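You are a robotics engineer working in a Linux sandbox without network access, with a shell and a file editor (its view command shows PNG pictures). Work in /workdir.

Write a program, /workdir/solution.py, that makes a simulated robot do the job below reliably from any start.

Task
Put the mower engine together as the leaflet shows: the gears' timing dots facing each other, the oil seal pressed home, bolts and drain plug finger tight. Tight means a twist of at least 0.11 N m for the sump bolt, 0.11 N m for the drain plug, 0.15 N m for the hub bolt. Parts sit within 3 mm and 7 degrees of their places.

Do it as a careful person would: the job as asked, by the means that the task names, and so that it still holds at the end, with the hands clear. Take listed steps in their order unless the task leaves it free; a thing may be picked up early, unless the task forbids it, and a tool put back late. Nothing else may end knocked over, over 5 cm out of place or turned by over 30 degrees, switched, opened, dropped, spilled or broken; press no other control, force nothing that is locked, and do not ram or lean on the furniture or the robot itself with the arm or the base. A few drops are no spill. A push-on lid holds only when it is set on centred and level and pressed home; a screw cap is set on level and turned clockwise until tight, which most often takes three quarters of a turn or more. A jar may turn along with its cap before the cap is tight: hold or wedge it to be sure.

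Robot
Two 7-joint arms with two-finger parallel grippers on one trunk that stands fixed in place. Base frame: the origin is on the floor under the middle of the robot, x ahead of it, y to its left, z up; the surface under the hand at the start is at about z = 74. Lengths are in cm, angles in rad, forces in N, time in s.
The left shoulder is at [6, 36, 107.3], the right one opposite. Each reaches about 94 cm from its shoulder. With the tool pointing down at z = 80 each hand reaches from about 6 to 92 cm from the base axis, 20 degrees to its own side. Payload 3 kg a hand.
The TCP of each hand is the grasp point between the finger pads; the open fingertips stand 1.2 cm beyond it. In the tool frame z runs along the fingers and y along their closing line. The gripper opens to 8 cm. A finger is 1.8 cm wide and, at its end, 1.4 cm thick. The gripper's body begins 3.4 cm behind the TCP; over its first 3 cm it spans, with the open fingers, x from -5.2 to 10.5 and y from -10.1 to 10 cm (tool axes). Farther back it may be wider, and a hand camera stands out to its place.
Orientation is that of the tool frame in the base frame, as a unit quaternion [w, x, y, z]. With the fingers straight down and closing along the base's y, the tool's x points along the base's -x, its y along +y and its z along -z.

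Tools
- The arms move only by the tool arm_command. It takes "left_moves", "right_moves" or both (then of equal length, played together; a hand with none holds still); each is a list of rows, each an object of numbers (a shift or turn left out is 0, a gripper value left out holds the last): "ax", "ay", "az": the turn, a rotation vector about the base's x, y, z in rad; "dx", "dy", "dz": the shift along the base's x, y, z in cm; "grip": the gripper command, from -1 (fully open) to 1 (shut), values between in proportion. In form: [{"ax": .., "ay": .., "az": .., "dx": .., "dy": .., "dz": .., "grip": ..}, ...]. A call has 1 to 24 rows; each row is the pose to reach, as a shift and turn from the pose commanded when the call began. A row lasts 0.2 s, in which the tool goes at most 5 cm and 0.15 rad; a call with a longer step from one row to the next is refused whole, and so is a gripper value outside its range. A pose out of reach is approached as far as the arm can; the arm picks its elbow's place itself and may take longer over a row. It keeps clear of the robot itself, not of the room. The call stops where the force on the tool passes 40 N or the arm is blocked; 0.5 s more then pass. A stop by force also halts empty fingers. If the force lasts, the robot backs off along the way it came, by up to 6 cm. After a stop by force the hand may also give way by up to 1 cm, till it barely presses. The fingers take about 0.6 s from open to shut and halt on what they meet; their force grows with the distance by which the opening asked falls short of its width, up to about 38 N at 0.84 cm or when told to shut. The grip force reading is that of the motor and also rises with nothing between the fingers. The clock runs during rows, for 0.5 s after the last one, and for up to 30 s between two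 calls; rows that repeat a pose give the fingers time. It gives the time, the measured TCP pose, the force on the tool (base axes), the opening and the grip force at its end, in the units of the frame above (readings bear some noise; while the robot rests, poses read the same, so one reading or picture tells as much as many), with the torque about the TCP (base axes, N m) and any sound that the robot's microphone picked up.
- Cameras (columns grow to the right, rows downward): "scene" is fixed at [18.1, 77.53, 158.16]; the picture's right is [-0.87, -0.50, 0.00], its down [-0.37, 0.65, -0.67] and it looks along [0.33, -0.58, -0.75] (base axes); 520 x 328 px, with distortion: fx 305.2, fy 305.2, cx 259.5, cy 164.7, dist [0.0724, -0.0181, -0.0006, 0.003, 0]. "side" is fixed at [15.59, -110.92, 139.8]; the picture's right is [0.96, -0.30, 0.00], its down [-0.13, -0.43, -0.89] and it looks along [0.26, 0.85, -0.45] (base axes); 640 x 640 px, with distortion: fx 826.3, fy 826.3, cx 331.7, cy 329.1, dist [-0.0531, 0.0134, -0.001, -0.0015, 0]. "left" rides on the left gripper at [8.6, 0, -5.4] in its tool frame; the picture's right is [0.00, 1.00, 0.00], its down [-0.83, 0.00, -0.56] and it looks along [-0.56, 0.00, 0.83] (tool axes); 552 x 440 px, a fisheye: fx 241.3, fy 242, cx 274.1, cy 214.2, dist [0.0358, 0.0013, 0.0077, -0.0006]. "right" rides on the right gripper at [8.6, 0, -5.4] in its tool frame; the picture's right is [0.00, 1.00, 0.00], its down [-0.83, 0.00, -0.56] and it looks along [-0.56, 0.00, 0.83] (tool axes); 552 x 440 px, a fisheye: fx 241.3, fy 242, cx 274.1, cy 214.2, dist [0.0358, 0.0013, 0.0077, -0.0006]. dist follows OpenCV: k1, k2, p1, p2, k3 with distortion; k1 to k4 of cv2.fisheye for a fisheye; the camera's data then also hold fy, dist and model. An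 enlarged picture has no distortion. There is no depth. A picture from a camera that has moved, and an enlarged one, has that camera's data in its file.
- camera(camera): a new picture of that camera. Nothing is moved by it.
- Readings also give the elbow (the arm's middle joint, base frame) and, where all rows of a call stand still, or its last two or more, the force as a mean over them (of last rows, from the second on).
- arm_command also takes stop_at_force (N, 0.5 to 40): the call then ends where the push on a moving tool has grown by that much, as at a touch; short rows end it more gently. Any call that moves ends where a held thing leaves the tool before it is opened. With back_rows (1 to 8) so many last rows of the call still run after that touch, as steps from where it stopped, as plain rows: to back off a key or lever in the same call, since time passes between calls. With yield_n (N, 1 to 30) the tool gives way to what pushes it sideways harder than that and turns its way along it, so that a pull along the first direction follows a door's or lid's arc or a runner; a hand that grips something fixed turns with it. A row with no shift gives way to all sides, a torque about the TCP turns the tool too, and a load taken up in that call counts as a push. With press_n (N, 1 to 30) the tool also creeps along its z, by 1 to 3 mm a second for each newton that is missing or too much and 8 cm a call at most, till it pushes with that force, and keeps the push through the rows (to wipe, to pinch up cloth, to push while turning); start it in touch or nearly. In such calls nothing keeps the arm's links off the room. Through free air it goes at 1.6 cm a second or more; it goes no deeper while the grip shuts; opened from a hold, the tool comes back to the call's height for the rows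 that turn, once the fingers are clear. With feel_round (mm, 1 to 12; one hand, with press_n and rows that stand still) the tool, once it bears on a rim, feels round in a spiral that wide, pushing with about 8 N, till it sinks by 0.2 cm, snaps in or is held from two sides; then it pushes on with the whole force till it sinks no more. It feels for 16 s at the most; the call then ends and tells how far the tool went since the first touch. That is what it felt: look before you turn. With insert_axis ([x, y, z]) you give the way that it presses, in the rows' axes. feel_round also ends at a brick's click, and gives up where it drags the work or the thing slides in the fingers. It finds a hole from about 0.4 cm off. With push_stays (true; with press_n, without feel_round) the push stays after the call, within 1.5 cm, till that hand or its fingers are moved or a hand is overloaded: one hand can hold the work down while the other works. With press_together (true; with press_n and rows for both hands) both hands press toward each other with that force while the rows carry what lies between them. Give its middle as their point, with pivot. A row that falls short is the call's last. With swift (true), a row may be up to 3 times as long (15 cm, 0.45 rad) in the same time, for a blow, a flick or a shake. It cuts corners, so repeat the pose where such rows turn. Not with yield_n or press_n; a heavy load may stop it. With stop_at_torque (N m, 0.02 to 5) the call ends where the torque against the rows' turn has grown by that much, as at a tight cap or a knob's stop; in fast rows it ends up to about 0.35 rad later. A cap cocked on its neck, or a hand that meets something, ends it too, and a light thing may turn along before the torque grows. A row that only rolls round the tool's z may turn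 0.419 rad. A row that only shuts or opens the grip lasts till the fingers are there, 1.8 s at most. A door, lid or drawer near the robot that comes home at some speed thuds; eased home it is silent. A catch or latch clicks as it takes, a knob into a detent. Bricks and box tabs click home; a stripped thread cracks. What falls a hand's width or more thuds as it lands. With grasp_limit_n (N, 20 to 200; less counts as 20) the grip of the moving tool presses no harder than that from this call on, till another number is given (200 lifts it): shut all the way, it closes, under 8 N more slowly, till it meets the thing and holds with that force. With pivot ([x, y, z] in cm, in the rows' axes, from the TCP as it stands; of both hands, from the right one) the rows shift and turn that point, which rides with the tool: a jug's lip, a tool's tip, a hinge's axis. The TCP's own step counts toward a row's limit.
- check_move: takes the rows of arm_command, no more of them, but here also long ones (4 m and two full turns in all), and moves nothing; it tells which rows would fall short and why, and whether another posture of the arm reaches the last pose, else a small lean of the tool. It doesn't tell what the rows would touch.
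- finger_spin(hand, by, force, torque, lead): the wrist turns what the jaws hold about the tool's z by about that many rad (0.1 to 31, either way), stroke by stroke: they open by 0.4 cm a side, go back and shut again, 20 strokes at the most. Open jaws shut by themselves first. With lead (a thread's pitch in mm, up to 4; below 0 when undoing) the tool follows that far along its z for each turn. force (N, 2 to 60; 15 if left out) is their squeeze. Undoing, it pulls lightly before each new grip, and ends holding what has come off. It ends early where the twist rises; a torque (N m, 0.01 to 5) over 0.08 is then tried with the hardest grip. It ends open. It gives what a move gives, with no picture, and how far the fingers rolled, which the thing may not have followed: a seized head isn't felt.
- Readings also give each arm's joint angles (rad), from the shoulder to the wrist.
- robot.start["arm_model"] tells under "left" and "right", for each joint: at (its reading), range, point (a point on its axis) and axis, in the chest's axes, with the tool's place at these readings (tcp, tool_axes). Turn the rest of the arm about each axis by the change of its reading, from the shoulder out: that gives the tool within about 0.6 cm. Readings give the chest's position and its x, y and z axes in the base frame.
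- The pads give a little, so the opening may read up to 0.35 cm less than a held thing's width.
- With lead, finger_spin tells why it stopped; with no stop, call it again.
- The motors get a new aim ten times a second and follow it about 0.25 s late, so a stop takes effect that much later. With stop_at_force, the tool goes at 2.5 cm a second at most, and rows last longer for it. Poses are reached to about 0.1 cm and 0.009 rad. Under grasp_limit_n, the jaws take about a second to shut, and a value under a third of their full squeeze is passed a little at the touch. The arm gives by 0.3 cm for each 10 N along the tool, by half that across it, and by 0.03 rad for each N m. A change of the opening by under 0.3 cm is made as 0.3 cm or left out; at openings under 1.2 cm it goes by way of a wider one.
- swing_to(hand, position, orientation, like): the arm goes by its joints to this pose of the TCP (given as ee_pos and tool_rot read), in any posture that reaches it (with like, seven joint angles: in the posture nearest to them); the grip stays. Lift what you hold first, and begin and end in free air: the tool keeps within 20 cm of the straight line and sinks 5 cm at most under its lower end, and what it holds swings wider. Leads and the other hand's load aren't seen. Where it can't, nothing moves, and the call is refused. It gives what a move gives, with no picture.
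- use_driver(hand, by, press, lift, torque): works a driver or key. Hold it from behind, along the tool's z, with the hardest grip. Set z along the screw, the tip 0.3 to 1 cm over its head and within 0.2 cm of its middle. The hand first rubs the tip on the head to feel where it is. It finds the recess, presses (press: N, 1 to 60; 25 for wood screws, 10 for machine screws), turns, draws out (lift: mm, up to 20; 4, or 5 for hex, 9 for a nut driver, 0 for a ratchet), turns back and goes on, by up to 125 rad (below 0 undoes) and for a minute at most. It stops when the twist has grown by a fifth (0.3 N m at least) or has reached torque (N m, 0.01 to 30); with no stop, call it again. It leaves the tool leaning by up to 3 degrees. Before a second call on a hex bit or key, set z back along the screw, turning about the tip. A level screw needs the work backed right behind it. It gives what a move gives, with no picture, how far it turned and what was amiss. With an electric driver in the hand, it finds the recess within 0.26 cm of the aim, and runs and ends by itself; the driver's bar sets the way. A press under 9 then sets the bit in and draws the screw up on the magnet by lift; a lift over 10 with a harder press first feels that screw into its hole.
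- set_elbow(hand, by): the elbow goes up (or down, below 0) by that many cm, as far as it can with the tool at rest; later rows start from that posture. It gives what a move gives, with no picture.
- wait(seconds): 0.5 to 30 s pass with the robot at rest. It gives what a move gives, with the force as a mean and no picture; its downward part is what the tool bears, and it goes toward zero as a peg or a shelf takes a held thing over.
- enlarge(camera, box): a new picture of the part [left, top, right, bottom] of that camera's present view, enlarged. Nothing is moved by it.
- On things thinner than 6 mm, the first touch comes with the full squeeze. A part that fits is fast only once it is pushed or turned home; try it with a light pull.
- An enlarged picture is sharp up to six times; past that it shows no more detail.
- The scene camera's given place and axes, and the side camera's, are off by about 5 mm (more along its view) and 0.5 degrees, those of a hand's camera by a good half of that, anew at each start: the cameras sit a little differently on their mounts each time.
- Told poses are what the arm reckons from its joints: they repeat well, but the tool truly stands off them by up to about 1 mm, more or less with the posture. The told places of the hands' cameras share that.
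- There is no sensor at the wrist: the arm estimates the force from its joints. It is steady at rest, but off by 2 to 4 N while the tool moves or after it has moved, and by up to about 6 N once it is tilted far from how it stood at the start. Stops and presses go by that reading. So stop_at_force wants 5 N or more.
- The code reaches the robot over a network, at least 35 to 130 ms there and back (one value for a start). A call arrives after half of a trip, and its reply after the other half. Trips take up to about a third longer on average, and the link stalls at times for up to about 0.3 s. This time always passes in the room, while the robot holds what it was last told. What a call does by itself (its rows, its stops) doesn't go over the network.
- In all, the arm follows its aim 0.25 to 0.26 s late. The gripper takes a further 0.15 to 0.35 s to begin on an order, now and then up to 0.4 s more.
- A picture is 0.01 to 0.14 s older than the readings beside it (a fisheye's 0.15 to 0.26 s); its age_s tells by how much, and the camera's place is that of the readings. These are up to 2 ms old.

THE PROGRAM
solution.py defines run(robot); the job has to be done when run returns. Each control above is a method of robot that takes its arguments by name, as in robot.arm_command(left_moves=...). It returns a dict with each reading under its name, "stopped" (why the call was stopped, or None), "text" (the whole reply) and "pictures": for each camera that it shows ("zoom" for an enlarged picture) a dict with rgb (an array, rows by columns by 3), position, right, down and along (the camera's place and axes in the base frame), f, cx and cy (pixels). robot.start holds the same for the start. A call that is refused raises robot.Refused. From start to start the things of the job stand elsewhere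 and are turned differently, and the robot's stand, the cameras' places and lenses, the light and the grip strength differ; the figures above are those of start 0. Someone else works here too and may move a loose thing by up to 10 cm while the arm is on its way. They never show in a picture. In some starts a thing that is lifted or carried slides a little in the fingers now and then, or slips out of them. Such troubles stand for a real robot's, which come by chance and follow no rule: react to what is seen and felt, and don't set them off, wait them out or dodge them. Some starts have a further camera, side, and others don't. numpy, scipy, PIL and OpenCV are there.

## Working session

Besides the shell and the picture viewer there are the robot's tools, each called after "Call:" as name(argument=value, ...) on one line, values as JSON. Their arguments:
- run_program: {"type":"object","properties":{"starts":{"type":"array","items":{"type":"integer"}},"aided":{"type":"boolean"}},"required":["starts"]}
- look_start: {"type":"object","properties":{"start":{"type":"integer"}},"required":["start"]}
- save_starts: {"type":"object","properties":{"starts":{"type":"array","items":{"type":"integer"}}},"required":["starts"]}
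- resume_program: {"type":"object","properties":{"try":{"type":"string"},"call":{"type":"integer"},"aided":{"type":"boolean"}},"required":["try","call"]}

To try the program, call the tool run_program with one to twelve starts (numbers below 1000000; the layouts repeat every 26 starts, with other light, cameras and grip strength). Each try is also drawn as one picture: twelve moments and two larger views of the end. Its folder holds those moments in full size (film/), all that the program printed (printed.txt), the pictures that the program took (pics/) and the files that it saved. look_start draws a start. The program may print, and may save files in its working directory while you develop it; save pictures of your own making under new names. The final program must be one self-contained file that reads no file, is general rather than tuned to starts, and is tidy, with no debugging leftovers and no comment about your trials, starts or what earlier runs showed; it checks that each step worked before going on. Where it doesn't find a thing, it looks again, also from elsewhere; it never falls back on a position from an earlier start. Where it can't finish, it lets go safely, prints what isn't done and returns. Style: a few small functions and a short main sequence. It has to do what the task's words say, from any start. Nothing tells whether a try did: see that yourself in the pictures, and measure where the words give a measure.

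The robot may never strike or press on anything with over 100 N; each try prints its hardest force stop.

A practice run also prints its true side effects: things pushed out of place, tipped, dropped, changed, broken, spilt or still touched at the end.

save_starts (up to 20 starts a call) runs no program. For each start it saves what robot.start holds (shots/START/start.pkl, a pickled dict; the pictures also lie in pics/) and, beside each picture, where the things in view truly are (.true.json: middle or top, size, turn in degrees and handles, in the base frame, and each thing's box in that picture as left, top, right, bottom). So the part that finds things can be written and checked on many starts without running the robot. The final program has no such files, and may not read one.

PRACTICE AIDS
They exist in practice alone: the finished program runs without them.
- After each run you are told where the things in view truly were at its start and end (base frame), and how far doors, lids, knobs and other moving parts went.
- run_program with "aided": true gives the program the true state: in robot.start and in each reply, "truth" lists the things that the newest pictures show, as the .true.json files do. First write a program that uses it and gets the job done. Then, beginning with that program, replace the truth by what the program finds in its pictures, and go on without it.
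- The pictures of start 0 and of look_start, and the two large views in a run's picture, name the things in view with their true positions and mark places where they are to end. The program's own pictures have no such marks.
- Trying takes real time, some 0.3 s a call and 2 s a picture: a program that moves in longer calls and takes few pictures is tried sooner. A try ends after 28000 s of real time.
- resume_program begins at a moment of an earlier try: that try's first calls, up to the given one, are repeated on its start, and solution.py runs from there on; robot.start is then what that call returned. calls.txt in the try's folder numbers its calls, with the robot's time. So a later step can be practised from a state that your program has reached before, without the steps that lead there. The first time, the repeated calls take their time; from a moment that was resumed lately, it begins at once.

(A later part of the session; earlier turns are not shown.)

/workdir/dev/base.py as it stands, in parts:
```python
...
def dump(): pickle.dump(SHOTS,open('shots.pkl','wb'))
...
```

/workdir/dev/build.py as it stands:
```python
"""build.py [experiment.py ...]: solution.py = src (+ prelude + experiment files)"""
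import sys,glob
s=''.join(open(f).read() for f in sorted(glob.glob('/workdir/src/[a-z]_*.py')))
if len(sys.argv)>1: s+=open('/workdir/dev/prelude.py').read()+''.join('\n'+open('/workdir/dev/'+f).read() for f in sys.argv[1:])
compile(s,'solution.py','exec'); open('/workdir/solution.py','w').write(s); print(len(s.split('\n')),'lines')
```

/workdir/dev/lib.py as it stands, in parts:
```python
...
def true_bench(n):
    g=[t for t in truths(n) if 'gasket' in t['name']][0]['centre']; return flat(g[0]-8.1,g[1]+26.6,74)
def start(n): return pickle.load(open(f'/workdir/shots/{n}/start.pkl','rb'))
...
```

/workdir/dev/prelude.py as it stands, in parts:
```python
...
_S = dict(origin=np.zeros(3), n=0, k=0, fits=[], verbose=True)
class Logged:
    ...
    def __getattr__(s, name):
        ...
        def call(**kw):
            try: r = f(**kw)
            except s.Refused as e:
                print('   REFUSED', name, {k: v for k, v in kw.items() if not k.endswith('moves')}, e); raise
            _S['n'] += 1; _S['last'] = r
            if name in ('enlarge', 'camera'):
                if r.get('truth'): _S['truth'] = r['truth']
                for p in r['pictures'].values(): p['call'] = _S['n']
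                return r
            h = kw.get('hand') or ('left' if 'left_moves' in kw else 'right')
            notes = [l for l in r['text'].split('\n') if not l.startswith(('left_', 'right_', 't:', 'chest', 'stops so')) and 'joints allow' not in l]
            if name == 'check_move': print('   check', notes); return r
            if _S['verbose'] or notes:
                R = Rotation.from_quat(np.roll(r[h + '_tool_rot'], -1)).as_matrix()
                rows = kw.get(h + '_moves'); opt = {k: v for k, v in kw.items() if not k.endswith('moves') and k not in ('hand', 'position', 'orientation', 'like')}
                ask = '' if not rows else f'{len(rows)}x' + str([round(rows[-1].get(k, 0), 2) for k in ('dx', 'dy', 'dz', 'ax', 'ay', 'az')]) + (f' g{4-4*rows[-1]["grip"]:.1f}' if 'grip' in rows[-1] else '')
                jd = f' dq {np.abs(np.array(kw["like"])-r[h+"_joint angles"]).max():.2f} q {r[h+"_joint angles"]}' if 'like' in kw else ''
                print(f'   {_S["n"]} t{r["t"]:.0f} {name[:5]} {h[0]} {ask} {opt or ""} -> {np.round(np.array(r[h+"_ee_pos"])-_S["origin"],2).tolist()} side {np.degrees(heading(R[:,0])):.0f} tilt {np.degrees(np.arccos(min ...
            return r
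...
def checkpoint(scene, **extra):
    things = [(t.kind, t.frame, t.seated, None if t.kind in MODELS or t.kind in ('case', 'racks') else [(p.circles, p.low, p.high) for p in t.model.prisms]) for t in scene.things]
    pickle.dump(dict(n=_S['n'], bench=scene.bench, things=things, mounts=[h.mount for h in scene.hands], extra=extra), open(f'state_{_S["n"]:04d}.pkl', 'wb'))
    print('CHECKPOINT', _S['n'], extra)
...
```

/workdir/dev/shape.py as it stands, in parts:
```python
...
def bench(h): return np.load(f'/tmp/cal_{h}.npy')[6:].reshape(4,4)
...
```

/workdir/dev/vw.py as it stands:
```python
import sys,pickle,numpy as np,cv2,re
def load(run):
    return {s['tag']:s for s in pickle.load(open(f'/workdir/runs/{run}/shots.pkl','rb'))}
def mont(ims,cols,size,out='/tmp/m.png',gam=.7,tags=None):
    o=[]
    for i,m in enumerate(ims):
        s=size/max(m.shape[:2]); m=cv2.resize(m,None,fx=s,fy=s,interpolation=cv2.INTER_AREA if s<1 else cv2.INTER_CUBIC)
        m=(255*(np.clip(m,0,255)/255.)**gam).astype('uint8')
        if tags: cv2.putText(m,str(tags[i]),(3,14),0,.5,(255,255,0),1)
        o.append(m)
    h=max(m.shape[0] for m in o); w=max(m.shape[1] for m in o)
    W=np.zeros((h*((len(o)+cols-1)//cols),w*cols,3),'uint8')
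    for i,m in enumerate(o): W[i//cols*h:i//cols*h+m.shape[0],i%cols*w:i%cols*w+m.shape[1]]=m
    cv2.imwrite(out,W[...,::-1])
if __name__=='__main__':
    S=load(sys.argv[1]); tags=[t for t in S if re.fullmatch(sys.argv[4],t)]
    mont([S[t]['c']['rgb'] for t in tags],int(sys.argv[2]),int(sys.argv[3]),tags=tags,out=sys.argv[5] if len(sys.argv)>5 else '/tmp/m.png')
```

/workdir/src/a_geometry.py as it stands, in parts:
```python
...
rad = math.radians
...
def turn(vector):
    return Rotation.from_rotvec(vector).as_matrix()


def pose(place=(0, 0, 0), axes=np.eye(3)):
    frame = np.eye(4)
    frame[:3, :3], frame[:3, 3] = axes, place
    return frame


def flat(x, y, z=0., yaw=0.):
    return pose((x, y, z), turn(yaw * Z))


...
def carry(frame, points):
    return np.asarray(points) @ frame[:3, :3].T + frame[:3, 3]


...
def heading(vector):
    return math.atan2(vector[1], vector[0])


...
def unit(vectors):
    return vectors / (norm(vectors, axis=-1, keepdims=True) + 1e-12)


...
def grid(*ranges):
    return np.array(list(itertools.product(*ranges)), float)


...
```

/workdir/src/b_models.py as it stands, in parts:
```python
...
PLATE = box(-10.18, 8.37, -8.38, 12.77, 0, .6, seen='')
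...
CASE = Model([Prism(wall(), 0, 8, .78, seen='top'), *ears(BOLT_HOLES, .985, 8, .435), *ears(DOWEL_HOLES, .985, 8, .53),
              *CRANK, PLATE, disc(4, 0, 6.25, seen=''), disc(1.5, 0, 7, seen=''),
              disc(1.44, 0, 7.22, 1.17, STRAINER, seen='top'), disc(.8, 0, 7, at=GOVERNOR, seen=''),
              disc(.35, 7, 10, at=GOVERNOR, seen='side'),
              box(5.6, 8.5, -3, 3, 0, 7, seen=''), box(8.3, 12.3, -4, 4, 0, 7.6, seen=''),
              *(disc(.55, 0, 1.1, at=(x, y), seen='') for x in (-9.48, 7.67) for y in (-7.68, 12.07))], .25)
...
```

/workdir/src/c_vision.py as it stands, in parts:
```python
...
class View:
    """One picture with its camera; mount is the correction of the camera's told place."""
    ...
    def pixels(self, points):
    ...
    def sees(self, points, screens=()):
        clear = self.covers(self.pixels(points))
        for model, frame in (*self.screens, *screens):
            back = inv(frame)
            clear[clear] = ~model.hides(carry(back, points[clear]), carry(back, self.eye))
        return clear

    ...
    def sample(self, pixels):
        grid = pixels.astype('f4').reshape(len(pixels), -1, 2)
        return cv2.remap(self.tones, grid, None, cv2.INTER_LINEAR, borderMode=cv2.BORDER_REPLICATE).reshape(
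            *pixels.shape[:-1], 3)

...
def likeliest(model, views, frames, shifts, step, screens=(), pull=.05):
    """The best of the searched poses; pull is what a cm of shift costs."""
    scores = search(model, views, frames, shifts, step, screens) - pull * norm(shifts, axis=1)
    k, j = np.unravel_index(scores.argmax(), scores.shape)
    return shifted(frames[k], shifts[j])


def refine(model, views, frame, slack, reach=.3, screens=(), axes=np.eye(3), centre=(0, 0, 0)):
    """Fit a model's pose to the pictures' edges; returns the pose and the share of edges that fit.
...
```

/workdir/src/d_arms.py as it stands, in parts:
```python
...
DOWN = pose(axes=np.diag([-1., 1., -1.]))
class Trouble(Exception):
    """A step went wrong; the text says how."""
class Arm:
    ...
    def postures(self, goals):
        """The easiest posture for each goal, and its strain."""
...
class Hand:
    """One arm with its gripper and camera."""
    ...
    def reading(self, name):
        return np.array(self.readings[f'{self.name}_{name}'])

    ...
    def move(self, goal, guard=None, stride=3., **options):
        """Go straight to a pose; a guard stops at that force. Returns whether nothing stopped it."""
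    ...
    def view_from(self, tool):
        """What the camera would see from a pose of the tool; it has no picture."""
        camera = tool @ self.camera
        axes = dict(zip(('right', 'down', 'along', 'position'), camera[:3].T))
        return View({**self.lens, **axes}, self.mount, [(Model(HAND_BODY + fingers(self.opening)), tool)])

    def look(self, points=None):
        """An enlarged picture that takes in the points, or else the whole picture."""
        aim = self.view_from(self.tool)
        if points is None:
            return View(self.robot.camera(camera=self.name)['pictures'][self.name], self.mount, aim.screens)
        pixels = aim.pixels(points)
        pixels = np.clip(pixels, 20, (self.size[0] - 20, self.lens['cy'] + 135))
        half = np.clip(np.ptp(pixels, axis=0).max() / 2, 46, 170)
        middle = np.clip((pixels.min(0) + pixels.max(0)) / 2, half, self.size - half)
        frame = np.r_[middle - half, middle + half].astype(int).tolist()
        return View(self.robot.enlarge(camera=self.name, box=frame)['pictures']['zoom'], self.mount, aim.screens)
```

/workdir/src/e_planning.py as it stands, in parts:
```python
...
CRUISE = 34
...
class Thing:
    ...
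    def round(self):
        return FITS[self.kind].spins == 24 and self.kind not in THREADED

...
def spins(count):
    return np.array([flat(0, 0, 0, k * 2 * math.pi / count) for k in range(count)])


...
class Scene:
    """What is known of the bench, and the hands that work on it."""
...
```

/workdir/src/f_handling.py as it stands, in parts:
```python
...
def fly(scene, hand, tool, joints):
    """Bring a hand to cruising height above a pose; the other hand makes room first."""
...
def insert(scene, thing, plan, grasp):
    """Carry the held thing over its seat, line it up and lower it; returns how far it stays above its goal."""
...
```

```bash
cd /workdir && cat > src/g_survey.py <<'E'


# --------------------------------------------------------------------------------------- survey

BENCH_LEVEL = 74


def vantage(scene, hands, eye, points, tilts=(0, 15), height=CRUISE):
    """Take a picture of the points from about above eye, with the hand that gets there most easily."""
    options = []
    for hand in hands:
        ways = grid(tilts, range(0, 360, 30), (0, 7, 14))
        back = unit(hand.arm.shoulder[:2] + (45, 0) - eye[:2])
        tools = np.array([pose(axes=turn(rad(yaw) * Z) @ turn(rad(tilt) * Y)) @ DOWN for tilt, yaw, _ in ways])
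        tools[:, :2, 3] = eye[:2] + ways[:, 2:] * back - (tools @ hand.camera)[:, :2, 3]
        tools[:, 2, 3] = scene.level + height
        joints, strain = hand.arm.postures(tools)
        framed = np.array([hand.framed(hand.view_from(tool).pixels(points)).mean() for tool in tools])
        costs = strain + 8 * (1 - framed) + ways[:, 2] / 5 + .2 * abs(joints - hand.reading('joint angles')).max(1)
        k = costs.argmin()
        options.append((costs[k] + .8 * (abs(hand.tool[1, 3]) > 55), hand, tools[k], joints[k]))
    cost, hand, tool, joints = min(options, key=lambda option: option[0])
    if cost == np.inf:
        raise Trouble('no hand can look there')
    fly(scene, hand, tool, joints)
    if height < CRUISE or hand.opening < 7.5:
        hand.move(tool, grip=8)
    return hand.look(points)


def square(middle, half, count=2):
    return middle + half * grid(*[np.linspace(-1, 1, count)] * 2, [0])


def spot_case(views):
    """The bench frame, roughly: the crankcase stands on the largest patch of yellow."""
    xs, ys = np.arange(20, 100, .5), np.arange(-55, 55, .5)
    spots, yellow = grid(xs, ys, [BENCH_LEVEL]), 0
    for view in views:
        red, green, blue = view.sample(view.pixels(spots).reshape(len(xs), -1, 2)).reshape(-1, 3).T
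        yellow += (green > 1.25 * blue) & (red > green) & (red < 1.2 * green) & view.sees(spots)
    mass = cv2.GaussianBlur(cv2.blur(np.minimum(yellow, 1).astype('f4').reshape(len(xs), -1), (44, 39)), (0, 0), 6)
    frames = [flat(*spots[mass.argmax()], yaw) @ flat(*-PLATE.middle) for yaw in np.linspace(-.3, .3, 11)]
    frame = likeliest(CASE, views, frames, grid(*[np.linspace(-9, 9, 55)] * 2, (-1, 0, 1)), .33, pull=.005)
    return refine(CASE, views, frame, (.5, .5, .5, 0, 0, .03), .5)


def find_case(scene):
    views = [hand.look() for hand in scene.hands]
    for y in (0, -25, 25, None):
        frame, share = spot_case(views)
        if share > .45:
            return frame
        if y is not None:
            vantage(scene, scene.hands, np.array([45, y]), square(np.array([55, y, BENCH_LEVEL]), 20))
            views = [min(scene.hands, key=lambda hand: abs(hand.tool[1, 3] - y)).look()]
    raise Trouble('the engine is not in sight')


def calibrate(scene):
    """Fit the crankcase and each camera's mount to pictures from several sides; gives the bench frame."""
    frames, middle = [], carry(scene.bench, (-1, 2, 8))
    for hand in scene.hands:
        views = [vantage(scene, [hand], middle + aside, square(middle, 10.5), [tilt], 27)
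                 for aside, tilt in (((-17, 0, 0), -10), ((0, 13, 0), 0), ((-2, 0, 0), 35), ((0, -13, 0), 0))]
        frame, share = refine(CASE, views, scene.bench, (.5, .5, .5, 0, 0, .02, .3, .3, .3, .006, .006, .006), .8)
        if share < .4:
            raise Trouble('the engine does not show clearly')
        hand.mount = views[0].mount
        frames.append(frame)
    return flat(*np.mean(frames, 0)[:3, 3], heading(np.mean(frames, 0)[:3, 0]))
E
python3 - <<'E'
import re
p='/workdir/src/d_arms.py'; s=open(p).read()
s=s.replace('''    def look(self, points=None):''','''    def framed(self, pixels):
        """Which pixels lie in the part of the picture that the hand leaves free."""
        return (pixels > 10).all(-1) & (pixels < (self.size[0] - 10, self.lens['cy'] + 70)).all(-1)

    def look(self, points=None):''')
open(p,'w').write(s)
E
cat > /tmp/a.py <<'E'
import sys; sys.path.insert(0,'/workdir/dev')
from lib import *
class R: pass
ims=[]
for n in range(13):
    r=R(); r.start=s=start(n); hs=[Hand(r,k,dict(s)) for k in ('left','right')]
    V=[View(s['pictures'][h.name],h.mount,h.view_from(h.tool).screens) for h in hs]
    t=time.process_time(); T,sh=spot_case(V)
    print(n,round(sh,2),T[:3,3]-true_bench(n)[:3,3],round(np.degrees(heading(T[:3,0])),1),round(time.process_time()-t,1))
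E
python3 /tmp/a.py
```

```text
0 0.28 [ -3.237 -23.29   -1.493] -12.6 3.7
1 0.38 [ -3.345 -30.65   -1.143] 16.0 2.0
2 0.7 [ 0.008 -0.194 -0.565] 0.4 3.7
3 0.85 [ 0.049  0.018 -0.192] -0.0 3.2
4 0.63 [ 0.05   0.044 -0.307] -0.2 3.6
5 0.66 [-0.37   0.015  0.039] 0.4 3.2
6 0.8 [-0.02  -0.275 -0.423] 0.1 3.4
7 0.76 [-0.032 -0.519 -0.254] 0.0 3.2
8 0.36 [ -2.944 -27.321  -1.422] -14.2 3.5
9 0.83 [-0.142  0.254 -0.473] 0.2 3.7
10 0.82 [ 0.324 -0.025 -0.199] -0.2 3.5
11 0.78 [-0.2    0.108 -0.069] -0.3 3.6
12 0.3 [-10.108 -22.367  -1.594] -12.9 3.7
```

```bash
cd /workdir && cat > /tmp/a.py <<'E'
import sys; sys.path.insert(0,'/workdir/dev')
from lib import *
ims=[]
for n in (0,1,8,12,2,5):
    s=start(n); ims+= [s['pictures'][k]['rgb'] for k in ('left','right')]
mont(ims,4,440,gam=.8)
E
python3 /tmp/a.py
```

```text
(no output)
```

View /tmp/m.png

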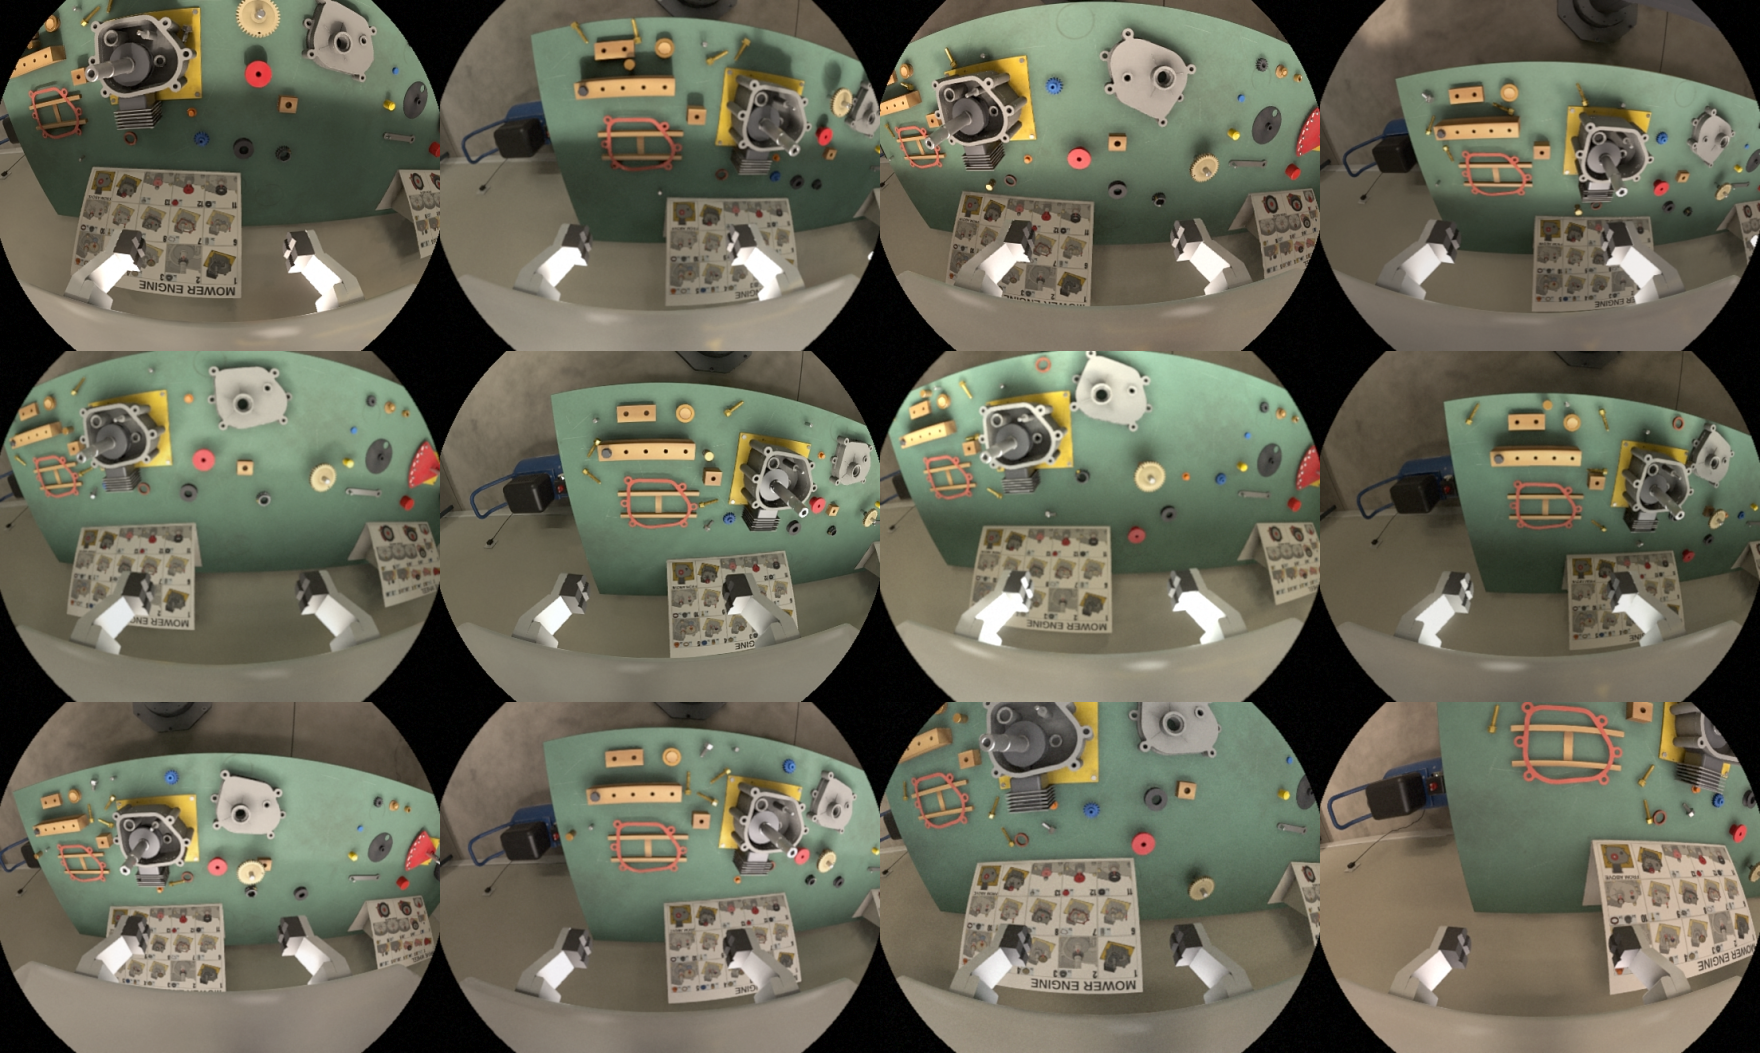

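```bash
cd /workdir && python3 - <<'E'
p='/workdir/src/g_survey.py'; s=open(p).read()
s=s.replace("yellow += (green > 1.25 * blue) & (red > green) & (red < 1.2 * green) & view.sees(spots)","yellow += (green - blue > np.maximum(.27 * green, 2.5 * abs(red - green))) & view.sees(spots)")
open(p,'w').write(s)
E
cat > /tmp/a.py <<'E'
import sys; sys.path.insert(0,'/workdir/dev')
from lib import *
class R: pass
ims=[]
for n in range(13):
    r=R(); r.start=s=start(n); hs=[Hand(r,k,dict(s)) for k in ('left','right')]
    V=[View(s['pictures'][h.name],h.mount,h.view_from(h.tool).screens) for h in hs]
    t=time.process_time(); T,sh=spot_case(V)
    print(n,round(sh,2),T[:3,3]-true_bench(n)[:3,3],round(np.degrees(heading(T[:3,0])),1),round(time.process_time()-t,1))
E
python3 /tmp/a.py
```

```text
0 0.82 [ 0.015 -0.325  0.213] -0.2 3.5
1 0.79 [-0.112 -0.05  -0.409] 0.0 3.7
2 0.71 [ 0.155  0.081 -0.123] -0.5 3.6
3 0.85 [ 0.049  0.018 -0.193] -0.0 3.5
4 0.63 [ 0.056  0.044 -0.311] -0.1 3.8
5 0.66 [-0.37   0.015  0.039] 0.4 3.4
6 0.8 [-0.02  -0.275 -0.424] 0.1 3.6
7 0.76 [-0.034 -0.522 -0.253] 0.0 3.2
8 0.68 [-0.707  0.055 -0.305] 0.2 3.5
9 0.83 [-0.142  0.254 -0.473] 0.2 3.6
10 0.82 [ 0.324 -0.025 -0.199] -0.2 3.8
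11 0.78 [-0.2    0.108 -0.068] -0.3 3.7
12 0.8 [-0.044  0.043 -0.362] 0.3 3.5
```

```bash
cd /workdir && python3 - <<'E'
p='/workdir/src/g_survey.py'; s=open(p).read()
s=s.replace('''def square(middle, half, count=2):
    return middle + half * grid(*[np.linspace(-1, 1, count)] * 2, [0])
''','''def ring(middle, radius):
    return middle + radius * spins(12)[:, :3, 0]
''').replace("square(np.array([55, y, BENCH_LEVEL]), 20)","ring(np.array([55, y, BENCH_LEVEL]), 20)").replace("square(middle, 10.5)","ring(middle, 11)")
s+='''

def overview(scene):
    """Pictures of the whole work area."""
    spots = [(x, y, 0) for y, xs in ((-33, (-4, 16)), (-8, (16, -4)), (16, (-4, 16)), (41, (16, -4))) for x in xs]
    return [vantage(scene, scene.hands, carry(scene.bench, (1.6 * x - 7.6, 1.2 * y, 0)), ring(carry(scene.bench, (x, y, 0)), 20))
            for x, y, _ in spots]
'''
open(p,'w').write(s)
p='/workdir/dev/prelude.py'; s=open(p).read()
s=s.replace("                if r.get('truth'): _S['truth'] = r['truth']\n","                if r.get('truth'):\n                    with open('truth.pkl', 'ab') as f: pickle.dump((_S['n'], r['truth']), f)\n")
open(p,'w').write(s)
E
cat > dev/y1.py <<'E'
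def run(robot):
    robot = Logged(robot); readings = dict(robot.start)
    hands = [Hand(robot, n, readings) for n in ('left', 'right')]
    try:
        scene = Scene(hands, flat(55, 0, BENCH_LEVEL))
        scene = Scene(hands, find_case(scene)); print('rough', scene.bench[:3, 3])
        scene = Scene(hands, calibrate(scene)); print('bench', scene.bench[:3, 3], np.degrees(heading(scene.bench[:3, 0])), [h.mount for h in hands])
        _S['origin'] = scene.bench[:3, 3]; checkpoint(scene)
        overview(scene); checkpoint(scene)
    except (Trouble, robot.Refused) as e:
        print('TROUBLE', e)
E
python3 dev/build.py y1.py
```

```text
1286 lines
```

Call:
run_program(starts=[0,1,2,3], aided=true)

```text
start 0: the program crashed; ended at 0 s after 0 calls; force stops 0; side effects: none; picture: runs/033_start0/film.png
truly, at the start (base frame, cm): crank gear middle [74.5, 35.2, 75.1], turned -44.0 degrees; camshaft middle [45.2, 25.7, 78.0], turned 4.0 degrees; governor gear middle [70.9, 15.2, 75.1], turned 104.0 degrees; governor spool middle [64.6, 13.3, 74.7], turned 79.0 degrees; oil strainer middle [42.7, -25.3, 75.5], turned -86.0 degrees; thrust washer middle [39.5, -18.5, 75.5], turned -90.0 degrees; dowel pin middle [75.2, -19.3, 75.2], turned -74.0 degrees; dowel pin middle [38.4, -10.7, 75.2], turned 82.0 degrees; sump gasket middle [61.1, -23.8, 75.3], turned -90.0 degrees; sump cover middle [46.2, 45.4, 76.6], turned -100.0 degrees; drive pulley middle [73.2, 25.0, 74.9], turned 44.0 degrees; drive hub middle [55.9, 26.7, 75.6], turned -152.0 degrees; oil seal middle [70.3, -2.4, 74.4], turned -92.0 degrees; sump bolt middle [35.9, -24.2, 74.6], turned -108.0 degrees; sump bolt middle [35.1, -35.5, 74.6], turned -31.0 degrees; sump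 bolt middle [40.7, -7.6, 74.7], turned 27.0 degrees
truly, at the end (base frame, cm): crank gear middle [74.5, 35.2, 75.1], turned -44.0 degrees; camshaft middle [45.2, 25.7, 78.0], turned 4.0 degrees; governor gear middle [70.9, 15.2, 75.1], turned 104.0 degrees; governor spool middle [64.6, 13.3, 74.7], turned 79.0 degrees; oil strainer middle [42.7, -25.3, 75.5], turned -86.0 degrees; thrust washer middle [39.5, -18.5, 75.5], turned -90.0 degrees; dowel pin middle [75.2, -19.3, 75.2], turned -74.0 degrees; dowel pin middle [38.4, -10.7, 75.2], turned 82.0 degrees; sump gasket middle [61.1, -23.8, 75.3], turned -90.0 degrees; sump cover middle [46.2, 45.4, 76.6], turned -100.0 degrees; drive pulley middle [73.2, 25.0, 74.9], turned 44.0 degrees; drive hub middle [55.9, 26.7, 75.6], turned -152.0 degrees; oil seal middle [70.3, -2.4, 74.4], turned -92.0 degrees; sump bolt middle [35.9, -24.2, 74.6], turned -108.0 degrees; sump bolt middle [35.1, -35.5, 74.6], turned -31.0 degrees; sump bolt middle [40.7, -7.6, 74.7], turned 27.0 degrees
Traceback (most recent call last):
  File "solution.py", line 1280, in run
    scene = Scene(hands, find_case(scene)); print('rough', scene.bench[:3, 3])
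                         ~~~~~~~~~^^^^^^^
  File "solution.py", line 1168, in find_case
    views = [hand.look() for hand in scene.hands]
             ~~~~~~~~~^^
  File "solution.py", line 1251, in _logged_look
    v = _look(s, *a, **k)
  File "solution.py", line 650, in look
    return View(self.robot.camera(camera=self.name)['pictures'][self.name], self.mount, aim.screens)
                ~~~~~~~~~~~~~~~~~^^^^^^^^^^^^^^^^^^
  File "solution.py", line 1211, in call
    try: r = f(**kw)
             ^
UnboundLocalError: cannot access local variable 'f' where it is not associated with a value

start 1: the program crashed; ended at 0 s after 0 calls; force stops 0; side effects: none; picture: runs/033_start1/film.png
truly, at the start (base frame, cm): crank gear middle [79.4, 26.9, 75.1], turned 50.0 degrees; camshaft middle [66.0, 34.8, 78.0], turned -52.0 degrees; governor gear middle [49.5, 0.9, 75.1], turned 108.0 degrees; governor spool middle [66.7, -7.6, 74.7], turned -45.0 degrees; oil strainer middle [74.0, -20.1, 75.5], turned 140.0 degrees; thrust washer middle [39.5, -38.5, 75.5], turned -90.0 degrees; dowel pin middle [41.4, -13.2, 75.2], turned 121.0 degrees; dowel pin middle [64.3, -62.5, 75.2], turned 97.0 degrees; sump gasket middle [61.1, -43.8, 75.3], turned -90.0 degrees; sump cover middle [47.7, 18.8, 76.6], turned 68.0 degrees; drive pulley middle [75.8, 14.9, 74.9], turned 33.0 degrees; drive hub middle [65.2, 5.6, 75.6], turned 88.0 degrees; oil seal middle [73.2, -14.1, 74.4], turned -114.0 degrees; sump bolt middle [39.8, -22.8, 74.7], turned -154.0 degrees; sump bolt middle [46.2, -59.6, 74.6], turned -152.0 degrees; sump bolt middle [54.8, -56.3, 74.6], turned -49.0 degrees
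truly, at the end (base frame, cm): crank gear middle [79.4, 26.9, 75.1], turned 50.0 degrees; camshaft middle [66.0, 34.8, 78.0], turned -52.0 degrees; governor gear middle [49.5, 0.9, 75.1], turned 108.0 degrees; governor spool middle [66.7, -7.6, 74.7], turned -45.0 degrees; oil strainer middle [74.0, -20.1, 75.5], turned 140.0 degrees; thrust washer middle [39.5, -38.5, 75.5], turned -90.0 degrees; dowel pin middle [41.4, -13.2, 75.2], turned 121.0 degrees; dowel pin middle [64.3, -62.5, 75.2], turned 97.0 degrees; sump gasket middle [61.1, -43.8, 75.3], turned -90.0 degrees; sump cover middle [47.7, 18.8, 76.6], turned 68.0 degrees; drive pulley middle [75.8, 14.9, 74.9], turned 33.0 degrees; drive hub middle [65.2, 5.6, 75.6], turned 88.0 degrees; oil seal middle [73.2, -14.1, 74.4], turned -114.0 degrees; sump bolt middle [39.8, -22.8, 74.7], turned -154.0 degrees; sump bolt middle [46.2, -59.6, 74.6], turned -152.0 degrees; sump bolt middle [54.8, -56.3, 74.6], turned -49.0 degrees
Traceback (most recent call last):
  File "solution.py", line 1280, in run
    scene = Scene(hands, find_case(scene)); print('rough', scene.bench[:3, 3])
                         ~~~~~~~~~^^^^^^^
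  File "solution.py", line 1168, in find_case
    views = [hand.look() for hand in scene.hands]
             ~~~~~~~~~^^
  File "solution.py", line 1251, in _logged_look
    v = _look(s, *a, **k)
  File "solution.py", line 650, in look
    return View(self.robot.camera(camera=self.name)['pictures'][self.name], self.mount, aim.screens)
                ~~~~~~~~~~~~~~~~~^^^^^^^^^^^^^^^^^^
  File "solution.py", line 1211, in call
    try: r = f(**kw)
             ^
UnboundLocalError: cannot access local variable 'f' where it is not associated with a value

start 2: the program crashed; ended at 0 s after 0 calls; force stops 0; side effects: none; picture: runs/033_start2/film.png
truly, at the start (base frame, cm): crank gear middle [77.2, 36.3, 75.1], turned -41.0 degrees; camshaft middle [67.0, 34.6, 78.0], turned 89.0 degrees; governor gear middle [43.3, 15.1, 75.1], turned 91.0 degrees; governor spool middle [76.8, 7.2, 74.7], turned 136.0 degrees; oil strainer middle [61.8, -38.6, 75.5], turned -74.0 degrees; thrust washer middle [44.5, -13.5, 75.5], turned -90.0 degrees; dowel pin middle [41.8, 0.2, 75.2], turned -157.0 degrees; dowel pin middle [60.1, -32.8, 75.2], turned 67.0 degrees; sump gasket middle [66.1, -18.8, 75.3], turned -90.0 degrees; sump cover middle [50.3, 33.7, 76.6], turned -99.0 degrees; drive pulley middle [78.5, 53.5, 74.9], turned -170.0 degrees; drive hub middle [66.9, 25.8, 75.6], turned -176.0 degrees; oil seal middle [71.8, 16.8, 74.4], turned -129.0 degrees; sump bolt middle [53.5, -5.2, 74.6], turned -175.0 degrees; sump bolt middle [73.6, 13.4, 75.0], turned -63.0 degrees; sump bolt middle [50.2, -9.7, 74.6], turned 120.0 degrees
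truly, at the end (base frame, cm): crank gear middle [77.2, 36.3, 75.1], turned -41.0 degrees; camshaft middle [67.0, 34.6, 78.0], turned 89.0 degrees; governor gear middle [43.3, 15.1, 75.1], turned 91.0 degrees; governor spool middle [76.8, 7.2, 74.7], turned 136.0 degrees; oil strainer middle [61.8, -38.6, 75.5], turned -74.0 degrees; thrust washer middle [44.5, -13.5, 75.5], turned -90.0 degrees; dowel pin middle [41.8, 0.2, 75.2], turned -157.0 degrees; dowel pin middle [60.1, -32.8, 75.2], turned 67.0 degrees; sump gasket middle [66.1, -18.8, 75.3], turned -90.0 degrees; sump cover middle [50.3, 33.7, 76.6], turned -99.0 degrees; drive pulley middle [78.5, 53.5, 74.9], turned -170.0 degrees; drive hub middle [66.9, 25.8, 75.6], turned -176.0 degrees; oil seal middle [71.8, 16.8, 74.4], turned -129.0 degrees; sump bolt middle [53.5, -5.2, 74.6], turned -175.0 degrees; sump bolt middle [73.6, 13.4, 75.0], turned -63.0 degrees; sump bolt middle [50.2, -9.7, 74.6], turned 120.0 degrees
Traceback (most recent call last):
  File "solution.py", line 1280, in run
    scene = Scene(hands, find_case(scene)); print('rough', scene.bench[:3, 3])
                         ~~~~~~~~~^^^^^^^
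  File "solution.py", line 1168, in find_case
    views = [hand.look() for hand in scene.hands]
             ~~~~~~~~~^^
  File "solution.py", line 1251, in _logged_look
    v = _look(s, *a, **k)
  File "solution.py", line 650, in look
    return View(self.robot.camera(camera=self.name)['pictures'][self.name], self.mount, aim.screens)
                ~~~~~~~~~~~~~~~~~^^^^^^^^^^^^^^^^^^
  File "solution.py", line 1211, in call
    try: r = f(**kw)
             ^
UnboundLocalError: cannot access local variable 'f' where it is not associated with a value

start 3: the program crashed; ended at 0 s after 0 calls; force stops 0; side effects: none; picture: runs/033_start3/film.png
truly, at the start (base frame, cm): crank gear middle [80.4, 20.2, 75.1], turned -5.0 degrees; camshaft middle [75.0, 50.4, 78.0], turned 93.0 degrees; governor gear middle [73.8, 22.2, 75.1], turned -147.0 degrees; governor spool middle [41.7, 33.7, 74.7], turned 100.0 degrees; oil strainer middle [55.5, -2.5, 75.5], turned 83.0 degrees; thrust washer middle [44.5, -3.5, 75.5], turned -90.0 degrees; dowel pin middle [40.0, -6.6, 75.2], turned 166.0 degrees; dowel pin middle [52.1, -27.8, 75.2], turned 109.0 degrees; sump gasket middle [66.1, -8.8, 75.3], turned -90.0 degrees; sump cover middle [49.8, 53.9, 76.6], turned -91.0 degrees; drive pulley middle [86.9, 59.3, 74.9], turned 107.0 degrees; drive hub middle [61.0, 33.9, 75.6], turned -29.0 degrees; oil seal middle [44.9, -21.1, 74.4], turned -169.0 degrees; sump bolt middle [52.9, 5.4, 74.6], turned -51.0 degrees; sump bolt middle [42.6, 17.1, 74.6], turned -154.0 degrees; sump bolt middle [47.8, 6.7, 74.7], turned 119.0 degrees
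truly, at the end (base frame, cm): crank gear middle [80.4, 20.2, 75.1], turned -5.0 degrees; camshaft middle [75.0, 50.4, 78.0], turned 93.0 degrees; governor gear middle [73.8, 22.2, 75.1], turned -147.0 degrees; governor spool middle [41.7, 33.7, 74.7], turned 100.0 degrees; oil strainer middle [55.5, -2.5, 75.5], turned 83.0 degrees; thrust washer middle [44.5, -3.5, 75.5], turned -90.0 degrees; dowel pin middle [40.0, -6.6, 75.2], turned 166.0 degrees; dowel pin middle [52.1, -27.8, 75.2], turned 109.0 degrees; sump gasket middle [66.1, -8.8, 75.3], turned -90.0 degrees; sump cover middle [49.8, 53.9, 76.6], turned -91.0 degrees; drive pulley middle [86.9, 59.3, 74.9], turned 107.0 degrees; drive hub middle [61.0, 33.9, 75.6], turned -29.0 degrees; oil seal middle [44.9, -21.1, 74.4], turned -169.0 degrees; sump bolt middle [52.9, 5.4, 74.6], turned -51.0 degrees; sump bolt middle [42.6, 17.1, 74.6], turned -154.0 degrees; sump bolt middle [47.8, 6.7, 74.7], turned 119.0 degrees
Traceback (most recent call last):
  File "solution.py", line 1280, in run
    scene = Scene(hands, find_case(scene)); print('rough', scene.bench[:3, 3])
                         ~~~~~~~~~^^^^^^^
  File "solution.py", line 1168, in find_case
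    views = [hand.look() for hand in scene.hands]
             ~~~~~~~~~^^
  File "solution.py", line 1251, in _logged_look
    v = _look(s, *a, **k)
  File "solution.py", line 650, in look
    return View(self.robot.camera(camera=self.name)['pictures'][self.name], self.mount, aim.screens)
                ~~~~~~~~~~~~~~~~~^^^^^^^^^^^^^^^^^^
  File "solution.py", line 1211, in call
    try: r = f(**kw)
             ^
UnboundLocalError: cannot access local variable 'f' where it is not associated with a value
```

```bash
cd /workdir && sed -i "s/with open('truth.pkl', 'ab') as f: pickle.dump((_S\['n'\], r\['truth'\]), f)/with open('truth.pkl', 'ab') as g: pickle.dump((_S['n'], r['truth']), g)/" dev/prelude.py && python3 dev/build.py y1.py; python3 -m pyflakes solution.py 2>&1 | head
```

```text
1286 lines
python3.13: No module named pyflakes
```

Call:
run_program(starts=[2,9], aided=true)

```text
start 2: the program ran to its end; ended at 87 s after 53 calls; force stops 0; side effects: none; picture: runs/034_start2/film.png
truly, at the start (base frame, cm): crank gear middle [77.2, 36.3, 75.1], turned -41.0 degrees; camshaft middle [67.0, 34.6, 78.0], turned 89.0 degrees; governor gear middle [43.3, 15.1, 75.1], turned 91.0 degrees; governor spool middle [76.8, 7.2, 74.7], turned 136.0 degrees; oil strainer middle [61.8, -38.6, 75.5], turned -74.0 degrees; thrust washer middle [44.5, -13.5, 75.5], turned -90.0 degrees; dowel pin middle [41.8, 0.2, 75.2], turned -157.0 degrees; dowel pin middle [60.1, -32.8, 75.2], turned 67.0 degrees; sump gasket middle [66.1, -18.8, 75.3], turned -90.0 degrees; sump cover middle [50.3, 33.7, 76.6], turned -99.0 degrees; drive pulley middle [78.5, 53.5, 74.9], turned -170.0 degrees; drive hub middle [66.9, 25.8, 75.6], turned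 -176.0 degrees; oil seal middle [71.8, 16.8, 74.4], turned -129.0 degrees; sump bolt middle [53.5, -5.2, 74.6], turned -175.0 degrees; sump bolt middle [73.6, 13.4, 75.0], turned -63.0 degrees; sump bolt middle [50.2, -9.7, 74.6], turned 120.0 degrees
truly, at the end (base frame, cm): crank gear middle [77.2, 36.3, 75.1], turned -41.0 degrees; camshaft middle [67.0, 34.6, 78.0], turned 89.0 degrees; governor gear middle [43.3, 15.1, 75.1], turned 91.0 degrees; governor spool middle [76.8, 7.2, 74.7], turned 136.0 degrees; oil strainer middle [61.8, -38.6, 75.5], turned -74.0 degrees; thrust washer middle [44.5, -13.5, 75.5], turned -90.0 degrees; dowel pin middle [41.8, 0.2, 75.2], turned -157.0 degrees; dowel pin middle [60.1, -32.8, 75.2], turned 67.0 degrees; sump gasket middle [66.1, -18.8, 75.3], turned -90.0 degrees; sump cover middle [50.3, 33.7, 76.6], turned -99.0 degrees; drive pulley middle [78.5, 53.5, 74.9], turned -170.0 degrees; drive hub middle [66.9, 25.8, 75.6], turned -176.0 degrees; oil seal middle [71.8, 16.8, 74.4], turned -129.0 degrees; sump bolt middle [53.5, -5.2, 74.6], turned -175.0 degrees; sump bolt middle [73.6, 13.4, 75.0], turned -63.0 degrees; sump bolt middle [50.2, -9.7, 74.6], turned 120.0 degrees
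, 0.0, 0.0, 0.0]  -> [51.7, 11.82, 107.92] side -30 tilt 34.8 F[-1.2, 2.2, -0.4] M[-0.18, -0.19, 0.0] o8.0 g0.1
   33 t57 swing r   -> [52.82, 4.41, 107.89] side -60 tilt 0.3 F[1.0, 0.4, -1.3] M[-0.08, 0.04, 0.1] o8.0 g0.0 dq 0.17 q [0.7, 0.209, 0.012, 1.777, 0.0, 1.161, -1.386]
   34 t59 arm_c r 5x[0.0, 0.0, -7.0, 0.0, 0.0, 0.0] g8.0  -> [52.78, 4.37, 100.85] side -60 tilt 0.3 F[0.2, 0.6, -1.9] M[-0.14, -0.12, 0.14] o8.0 g0.1
  fit_0035_003_case share 0.85 at [57.958  7.961 73.895] yaw -0.2 axis [0. 0. 1.] moved [-0.174  0.09  -0.003] turned [0.    0.    0.283]
bench [57.932  7.899 73.938] -0.06389222530695 [array([ 0.348,  0.358, -0.962,  0.001, -0.001,  0.001]), array([ 0.177, -0.289, -0.194,  0.   , -0.006,  0.006])]
CHECKPOINT 35 {}
   36 t61 arm_c r 6x[0.0, 0.0, 7.09, 0.0, 0.0, 0.0]  -> [-5.13, -3.53, 34.07] side -60 tilt 0.3 F[1.2, 0.6, -2.5] M[0.05, 0.06, -0.05] o8.0 g0.0
   37 t63 swing r   -> [-9.73, -32.11, 34.02] side -120 tilt 0.1 F[0.4, 0.3, -0.5] M[0.04, 0.05, 0.14] o8.0 g0.1 dq 0.01 q [0.286, -0.335, -0.014, 2.407, -0.002, 1.07, -0.77]
   39 t66 swing r   -> [14.51, -33.53, 33.99] side -60 tilt 15.2 F[-1.4, 1.3, -0.2] M[-0.23, -0.25, 0.04] o8.0 g0.1 dq 0.00 q [0.257, 0.333, -0.049, 1.628, -0.264, 1.114, -1.772]
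   41 t68 swing r   -> [11.95, -6.3, 34.02] side -30 tilt 15.2 F[-0.2, 1.5, -0.9] M[-0.22, -0.07, 0.08] o8.0 g0.1 dq 0.03 q [0.606, 0.555, -0.026, 1.297, -0.241, 1.178, -1.953]
   43 t72 swing r   -> [-14.02, -2.64, 33.96] side -90 tilt 15.4 F[0.3, 0.4, -1.5] M[-0.05, -0.24, 0.03] o8.0 g0.1 dq 0.02 q [0.876, 0.154, 0.009, 1.822, -0.173, 1.375, -0.635]
   45 t76 swing r   -> [-17.49, 13.18, 33.97] side 60 tilt 14.9 F[1.6, 0.2, -0.5] M[-0.03, 0.13, 0.13] o8.0 g0.1 dq 0.06 q [0.946, 0.223, 0.087, 1.834, -0.019, 0.824, -3.152]
   47 t80 swing r   -> [-27.95, -69.97, 38.0] side 180 tilt 0.1 F[2.8, -0.6, -0.3] M[0.14, 0.17, 0.14] o8.0 g0.1 dq 0.04 q [-0.784, -0.644, -0.037, 2.552, -0.023, 1.234, -0.803]
   48 t83 swing l   -> [14.55, 13.03, 33.98] side 60 tilt 15.3 F[0.3, -0.5, 1.0] M[0.1, 0.18, -0.12] o8.0 g0.0 dq 0.03 q [0.307, 0.375, -0.024, 1.564, -0.274, 1.157, -1.707]
   50 t85 swing l   -> [18.04, 42.31, 33.97] side 90 tilt 15.0 F[0.3, -0.7, -0.3] M[0.06, 0.09, -0.23] o8.0 g0.0 dq 0.01 q [-0.094, 0.511, -0.056, 1.351, -0.244, 1.253, -1.641]
   52 t87 swing l   -> [-6.42, 44.91, 34.02] side 150 tilt 0.2 F[0.3, 0.4, -0.2] M[-0.09, 0.15, -0.07] o8.0 g0.0 dq 0.02 q [-0.333, -0.192, -0.019, 2.265, -0.007, 1.068, -0.869]
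CHECKPOINT 53 {}

start 9: the program ran to its end; ended at 86 s after 53 calls; force stops 0; side effects: none; picture: runs/034_start9/film.png
truly, at the start (base frame, cm): crank gear middle [76.4, 39.9, 75.1], turned -28.0 degrees; camshaft middle [45.6, 11.5, 78.0], turned 26.0 degrees; governor gear middle [88.4, 55.4, 75.1], turned 53.0 degrees; governor spool middle [75.4, 9.9, 74.7], turned -174.0 degrees; oil strainer middle [55.8, -34.6, 75.5], turned -9.0 degrees; thrust washer middle [44.5, -13.5, 75.5], turned -90.0 degrees; dowel pin middle [80.3, -13.8, 75.2], turned -68.0 degrees; dowel pin middle [58.8, -38.7, 75.2], turned -153.0 degrees; sump gasket middle [66.1, -18.8, 75.3], turned -90.0 degrees; sump cover middle [50.3, 43.3, 76.6], turned 111.0 degrees; drive pulley middle [62.0, 26.3, 74.9], turned -58.0 degrees; drive hub middle [72.2, 1.5, 75.6], turned -152.0 degrees; oil seal middle [70.2, 16.8, 74.4], turned 89.0 degrees; sump bolt middle [44.9, -2.3, 74.6], turned 176.0 degrees; sump bolt middle [48.9, -34.2, 74.6], turned 174.0 degrees; sump bolt middle [63.4, -31.2, 75.2], turned -91.0 degrees
truly, at the end (base frame, cm): crank gear middle [76.4, 39.9, 75.1], turned -28.0 degrees; camshaft middle [45.6, 11.5, 78.0], turned 26.0 degrees; governor gear middle [88.4, 55.4, 75.1], turned 53.0 degrees; governor spool middle [75.4, 9.9, 74.7], turned -174.0 degrees; oil strainer middle [55.8, -34.6, 75.5], turned -9.0 degrees; thrust washer middle [44.5, -13.5, 75.5], turned -90.0 degrees; dowel pin middle [80.3, -13.8, 75.2], turned -68.0 degrees; dowel pin middle [58.8, -38.7, 75.2], turned -153.0 degrees; sump gasket middle [66.1, -18.8, 75.3], turned -90.0 degrees; sump cover middle [50.3, 43.3, 76.6], turned 111.0 degrees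; drive pulley middle [62.0, 26.3, 74.9], turned -58.0 degrees; drive hub middle [72.2, 1.5, 75.6], turned -152.0 degrees; oil seal middle [70.2, 16.8, 74.4], turned 89.0 degrees; sump bolt middle [44.9, -2.3, 74.6], turned 176.0 degrees; sump bolt middle [48.9, -34.2, 74.6], turned 174.0 degrees; sump bolt middle [63.4, -31.2, 75.2], turned -91.0 degrees
0.0, 0.0]  -> [51.41, 12.0, 107.66] side -30 tilt 34.9 F[-2.3, -0.1, 0.2] M[0.06, -0.15, 0.16] o7.99 g0.1
   33 t56 swing r   -> [52.58, 4.46, 107.51] side -60 tilt 0.1 F[1.0, 0.1, -1.6] M[-0.09, 0.19, 0.21] o7.99 g0.1 dq 0.16 q [0.733, 0.206, -0.019, 1.791, 0.005, 1.147, -1.384]
   34 t57 arm_c r 5x[0.0, 0.0, -7.0, 0.0, 0.0, 0.0] g8.0  -> [52.53, 4.5, 100.56] side -60 tilt 0.0 F[-0.3, 0.2, -0.7] M[-0.07, -0.06, 0.04] o7.99 g0.1
  fit_0035_003_case share 0.45 at [57.966  8.161 74.013] yaw 0.7 axis [0. 0. 1.] moved [0.117 0.103 0.478] turned [0.    0.    0.529]
bench [58.048  8.097 73.442] 0.5612428925627416 [array([-0.129, -0.307,  0.537, -0.001,  0.002, -0.004]), array([-0.244,  0.294,  0.563,  0.006,  0.003, -0.007])]
CHECKPOINT 35 {}
   36 t60 arm_c r 6x[0.0, 0.0, 6.88, 0.0, 0.0, 0.0]  -> [-5.5, -3.65, 34.01] side -60 tilt 0.0 F[-0.2, 1.4, -0.9] M[-0.25, -0.07, -0.02] o7.99 g0.0
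   37 t62 swing r   -> [-13.67, -32.87, 34.02] side -90 tilt 14.9 F[-1.2, 0.9, -0.9] M[-0.28, -0.01, 0.07] o7.99 g0.0 dq 0.00 q [0.351, -0.398, 0.033, 2.468, -0.25, 1.178, -1.084]
   39 t64 swing r   -> [14.97, -33.41, 33.97] side -60 tilt 14.8 F[-0.4, -0.1, 1.2] M[0.0, -0.07, 0.22] o7.99 g0.0 dq 0.01 q [0.26, 0.36, -0.052, 1.602, -0.255, 1.115, -1.772]
   41 t65 swing r   -> [12.15, -5.84, 34.03] side -30 tilt 15.0 F[-0.5, 1.8, 0.3] M[-0.13, 0.0, 0.16] o7.99 g0.0 dq 0.03 q [0.609, 0.585, -0.026, 1.26, -0.239, 1.189, -1.95]
   43 t68 swing r   -> [-13.98, -2.84, 34.05] side -90 tilt 15.0 F[-0.6, 1.5, 0.3] M[-0.27, -0.02, 0.14] o7.99 g0.0 dq 0.01 q [0.88, 0.157, 0.002, 1.829, -0.171, 1.361, -0.632]
   45 t72 swing r   -> [-10.71, 13.14, 33.98] side 120 tilt 14.7 F[-2.5, 1.1, -0.5] M[-0.16, -0.37, 0.24] o7.99 g0.1 dq 0.00 q [1.089, 0.454, -0.251, 1.473, 0.386, 1.164, 1.772]
   47 t77 swing r   -> [-28.09, -70.1, 38.0] side 180 tilt 0.1 F[0.9, 1.2, 0.3] M[-0.03, 0.21, 0.0] o7.99 g0.1 dq 0.03 q [-0.792, -0.641, -0.03, 2.562, -0.017, 1.223, -0.808]
   48 t80 swing l   -> [14.37, 13.53, 34.04] side 60 tilt 14.9 F[-0.3, -0.6, 0.3] M[0.07, -0.01, 0.03] o7.99 g0.1 dq 0.02 q [0.298, 0.365, -0.03, 1.59, -0.265, 1.131, -1.716]
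   50 t82 swing l   -> [17.64, 42.32, 33.97] side 90 tilt 15.0 F[0.7, -1.1, 1.2] M[-0.02, 0.18, 0.01] o7.99 g0.0 dq 0.01 q [-0.086, 0.503, -0.073, 1.377, -0.237, 1.236, -1.649]
   52 t86 swing l   -> [-7.15, 44.77, 34.01] side 150 tilt 0.2 F[1.7, -1.9, 1.5] M[0.14, 0.1, 0.07] o7.99 g0.0 dq 0.02 q [-0.337, -0.204, -0.023, 2.292, -0.002, 1.051, -0.883]
CHECKPOINT 53 {}
```

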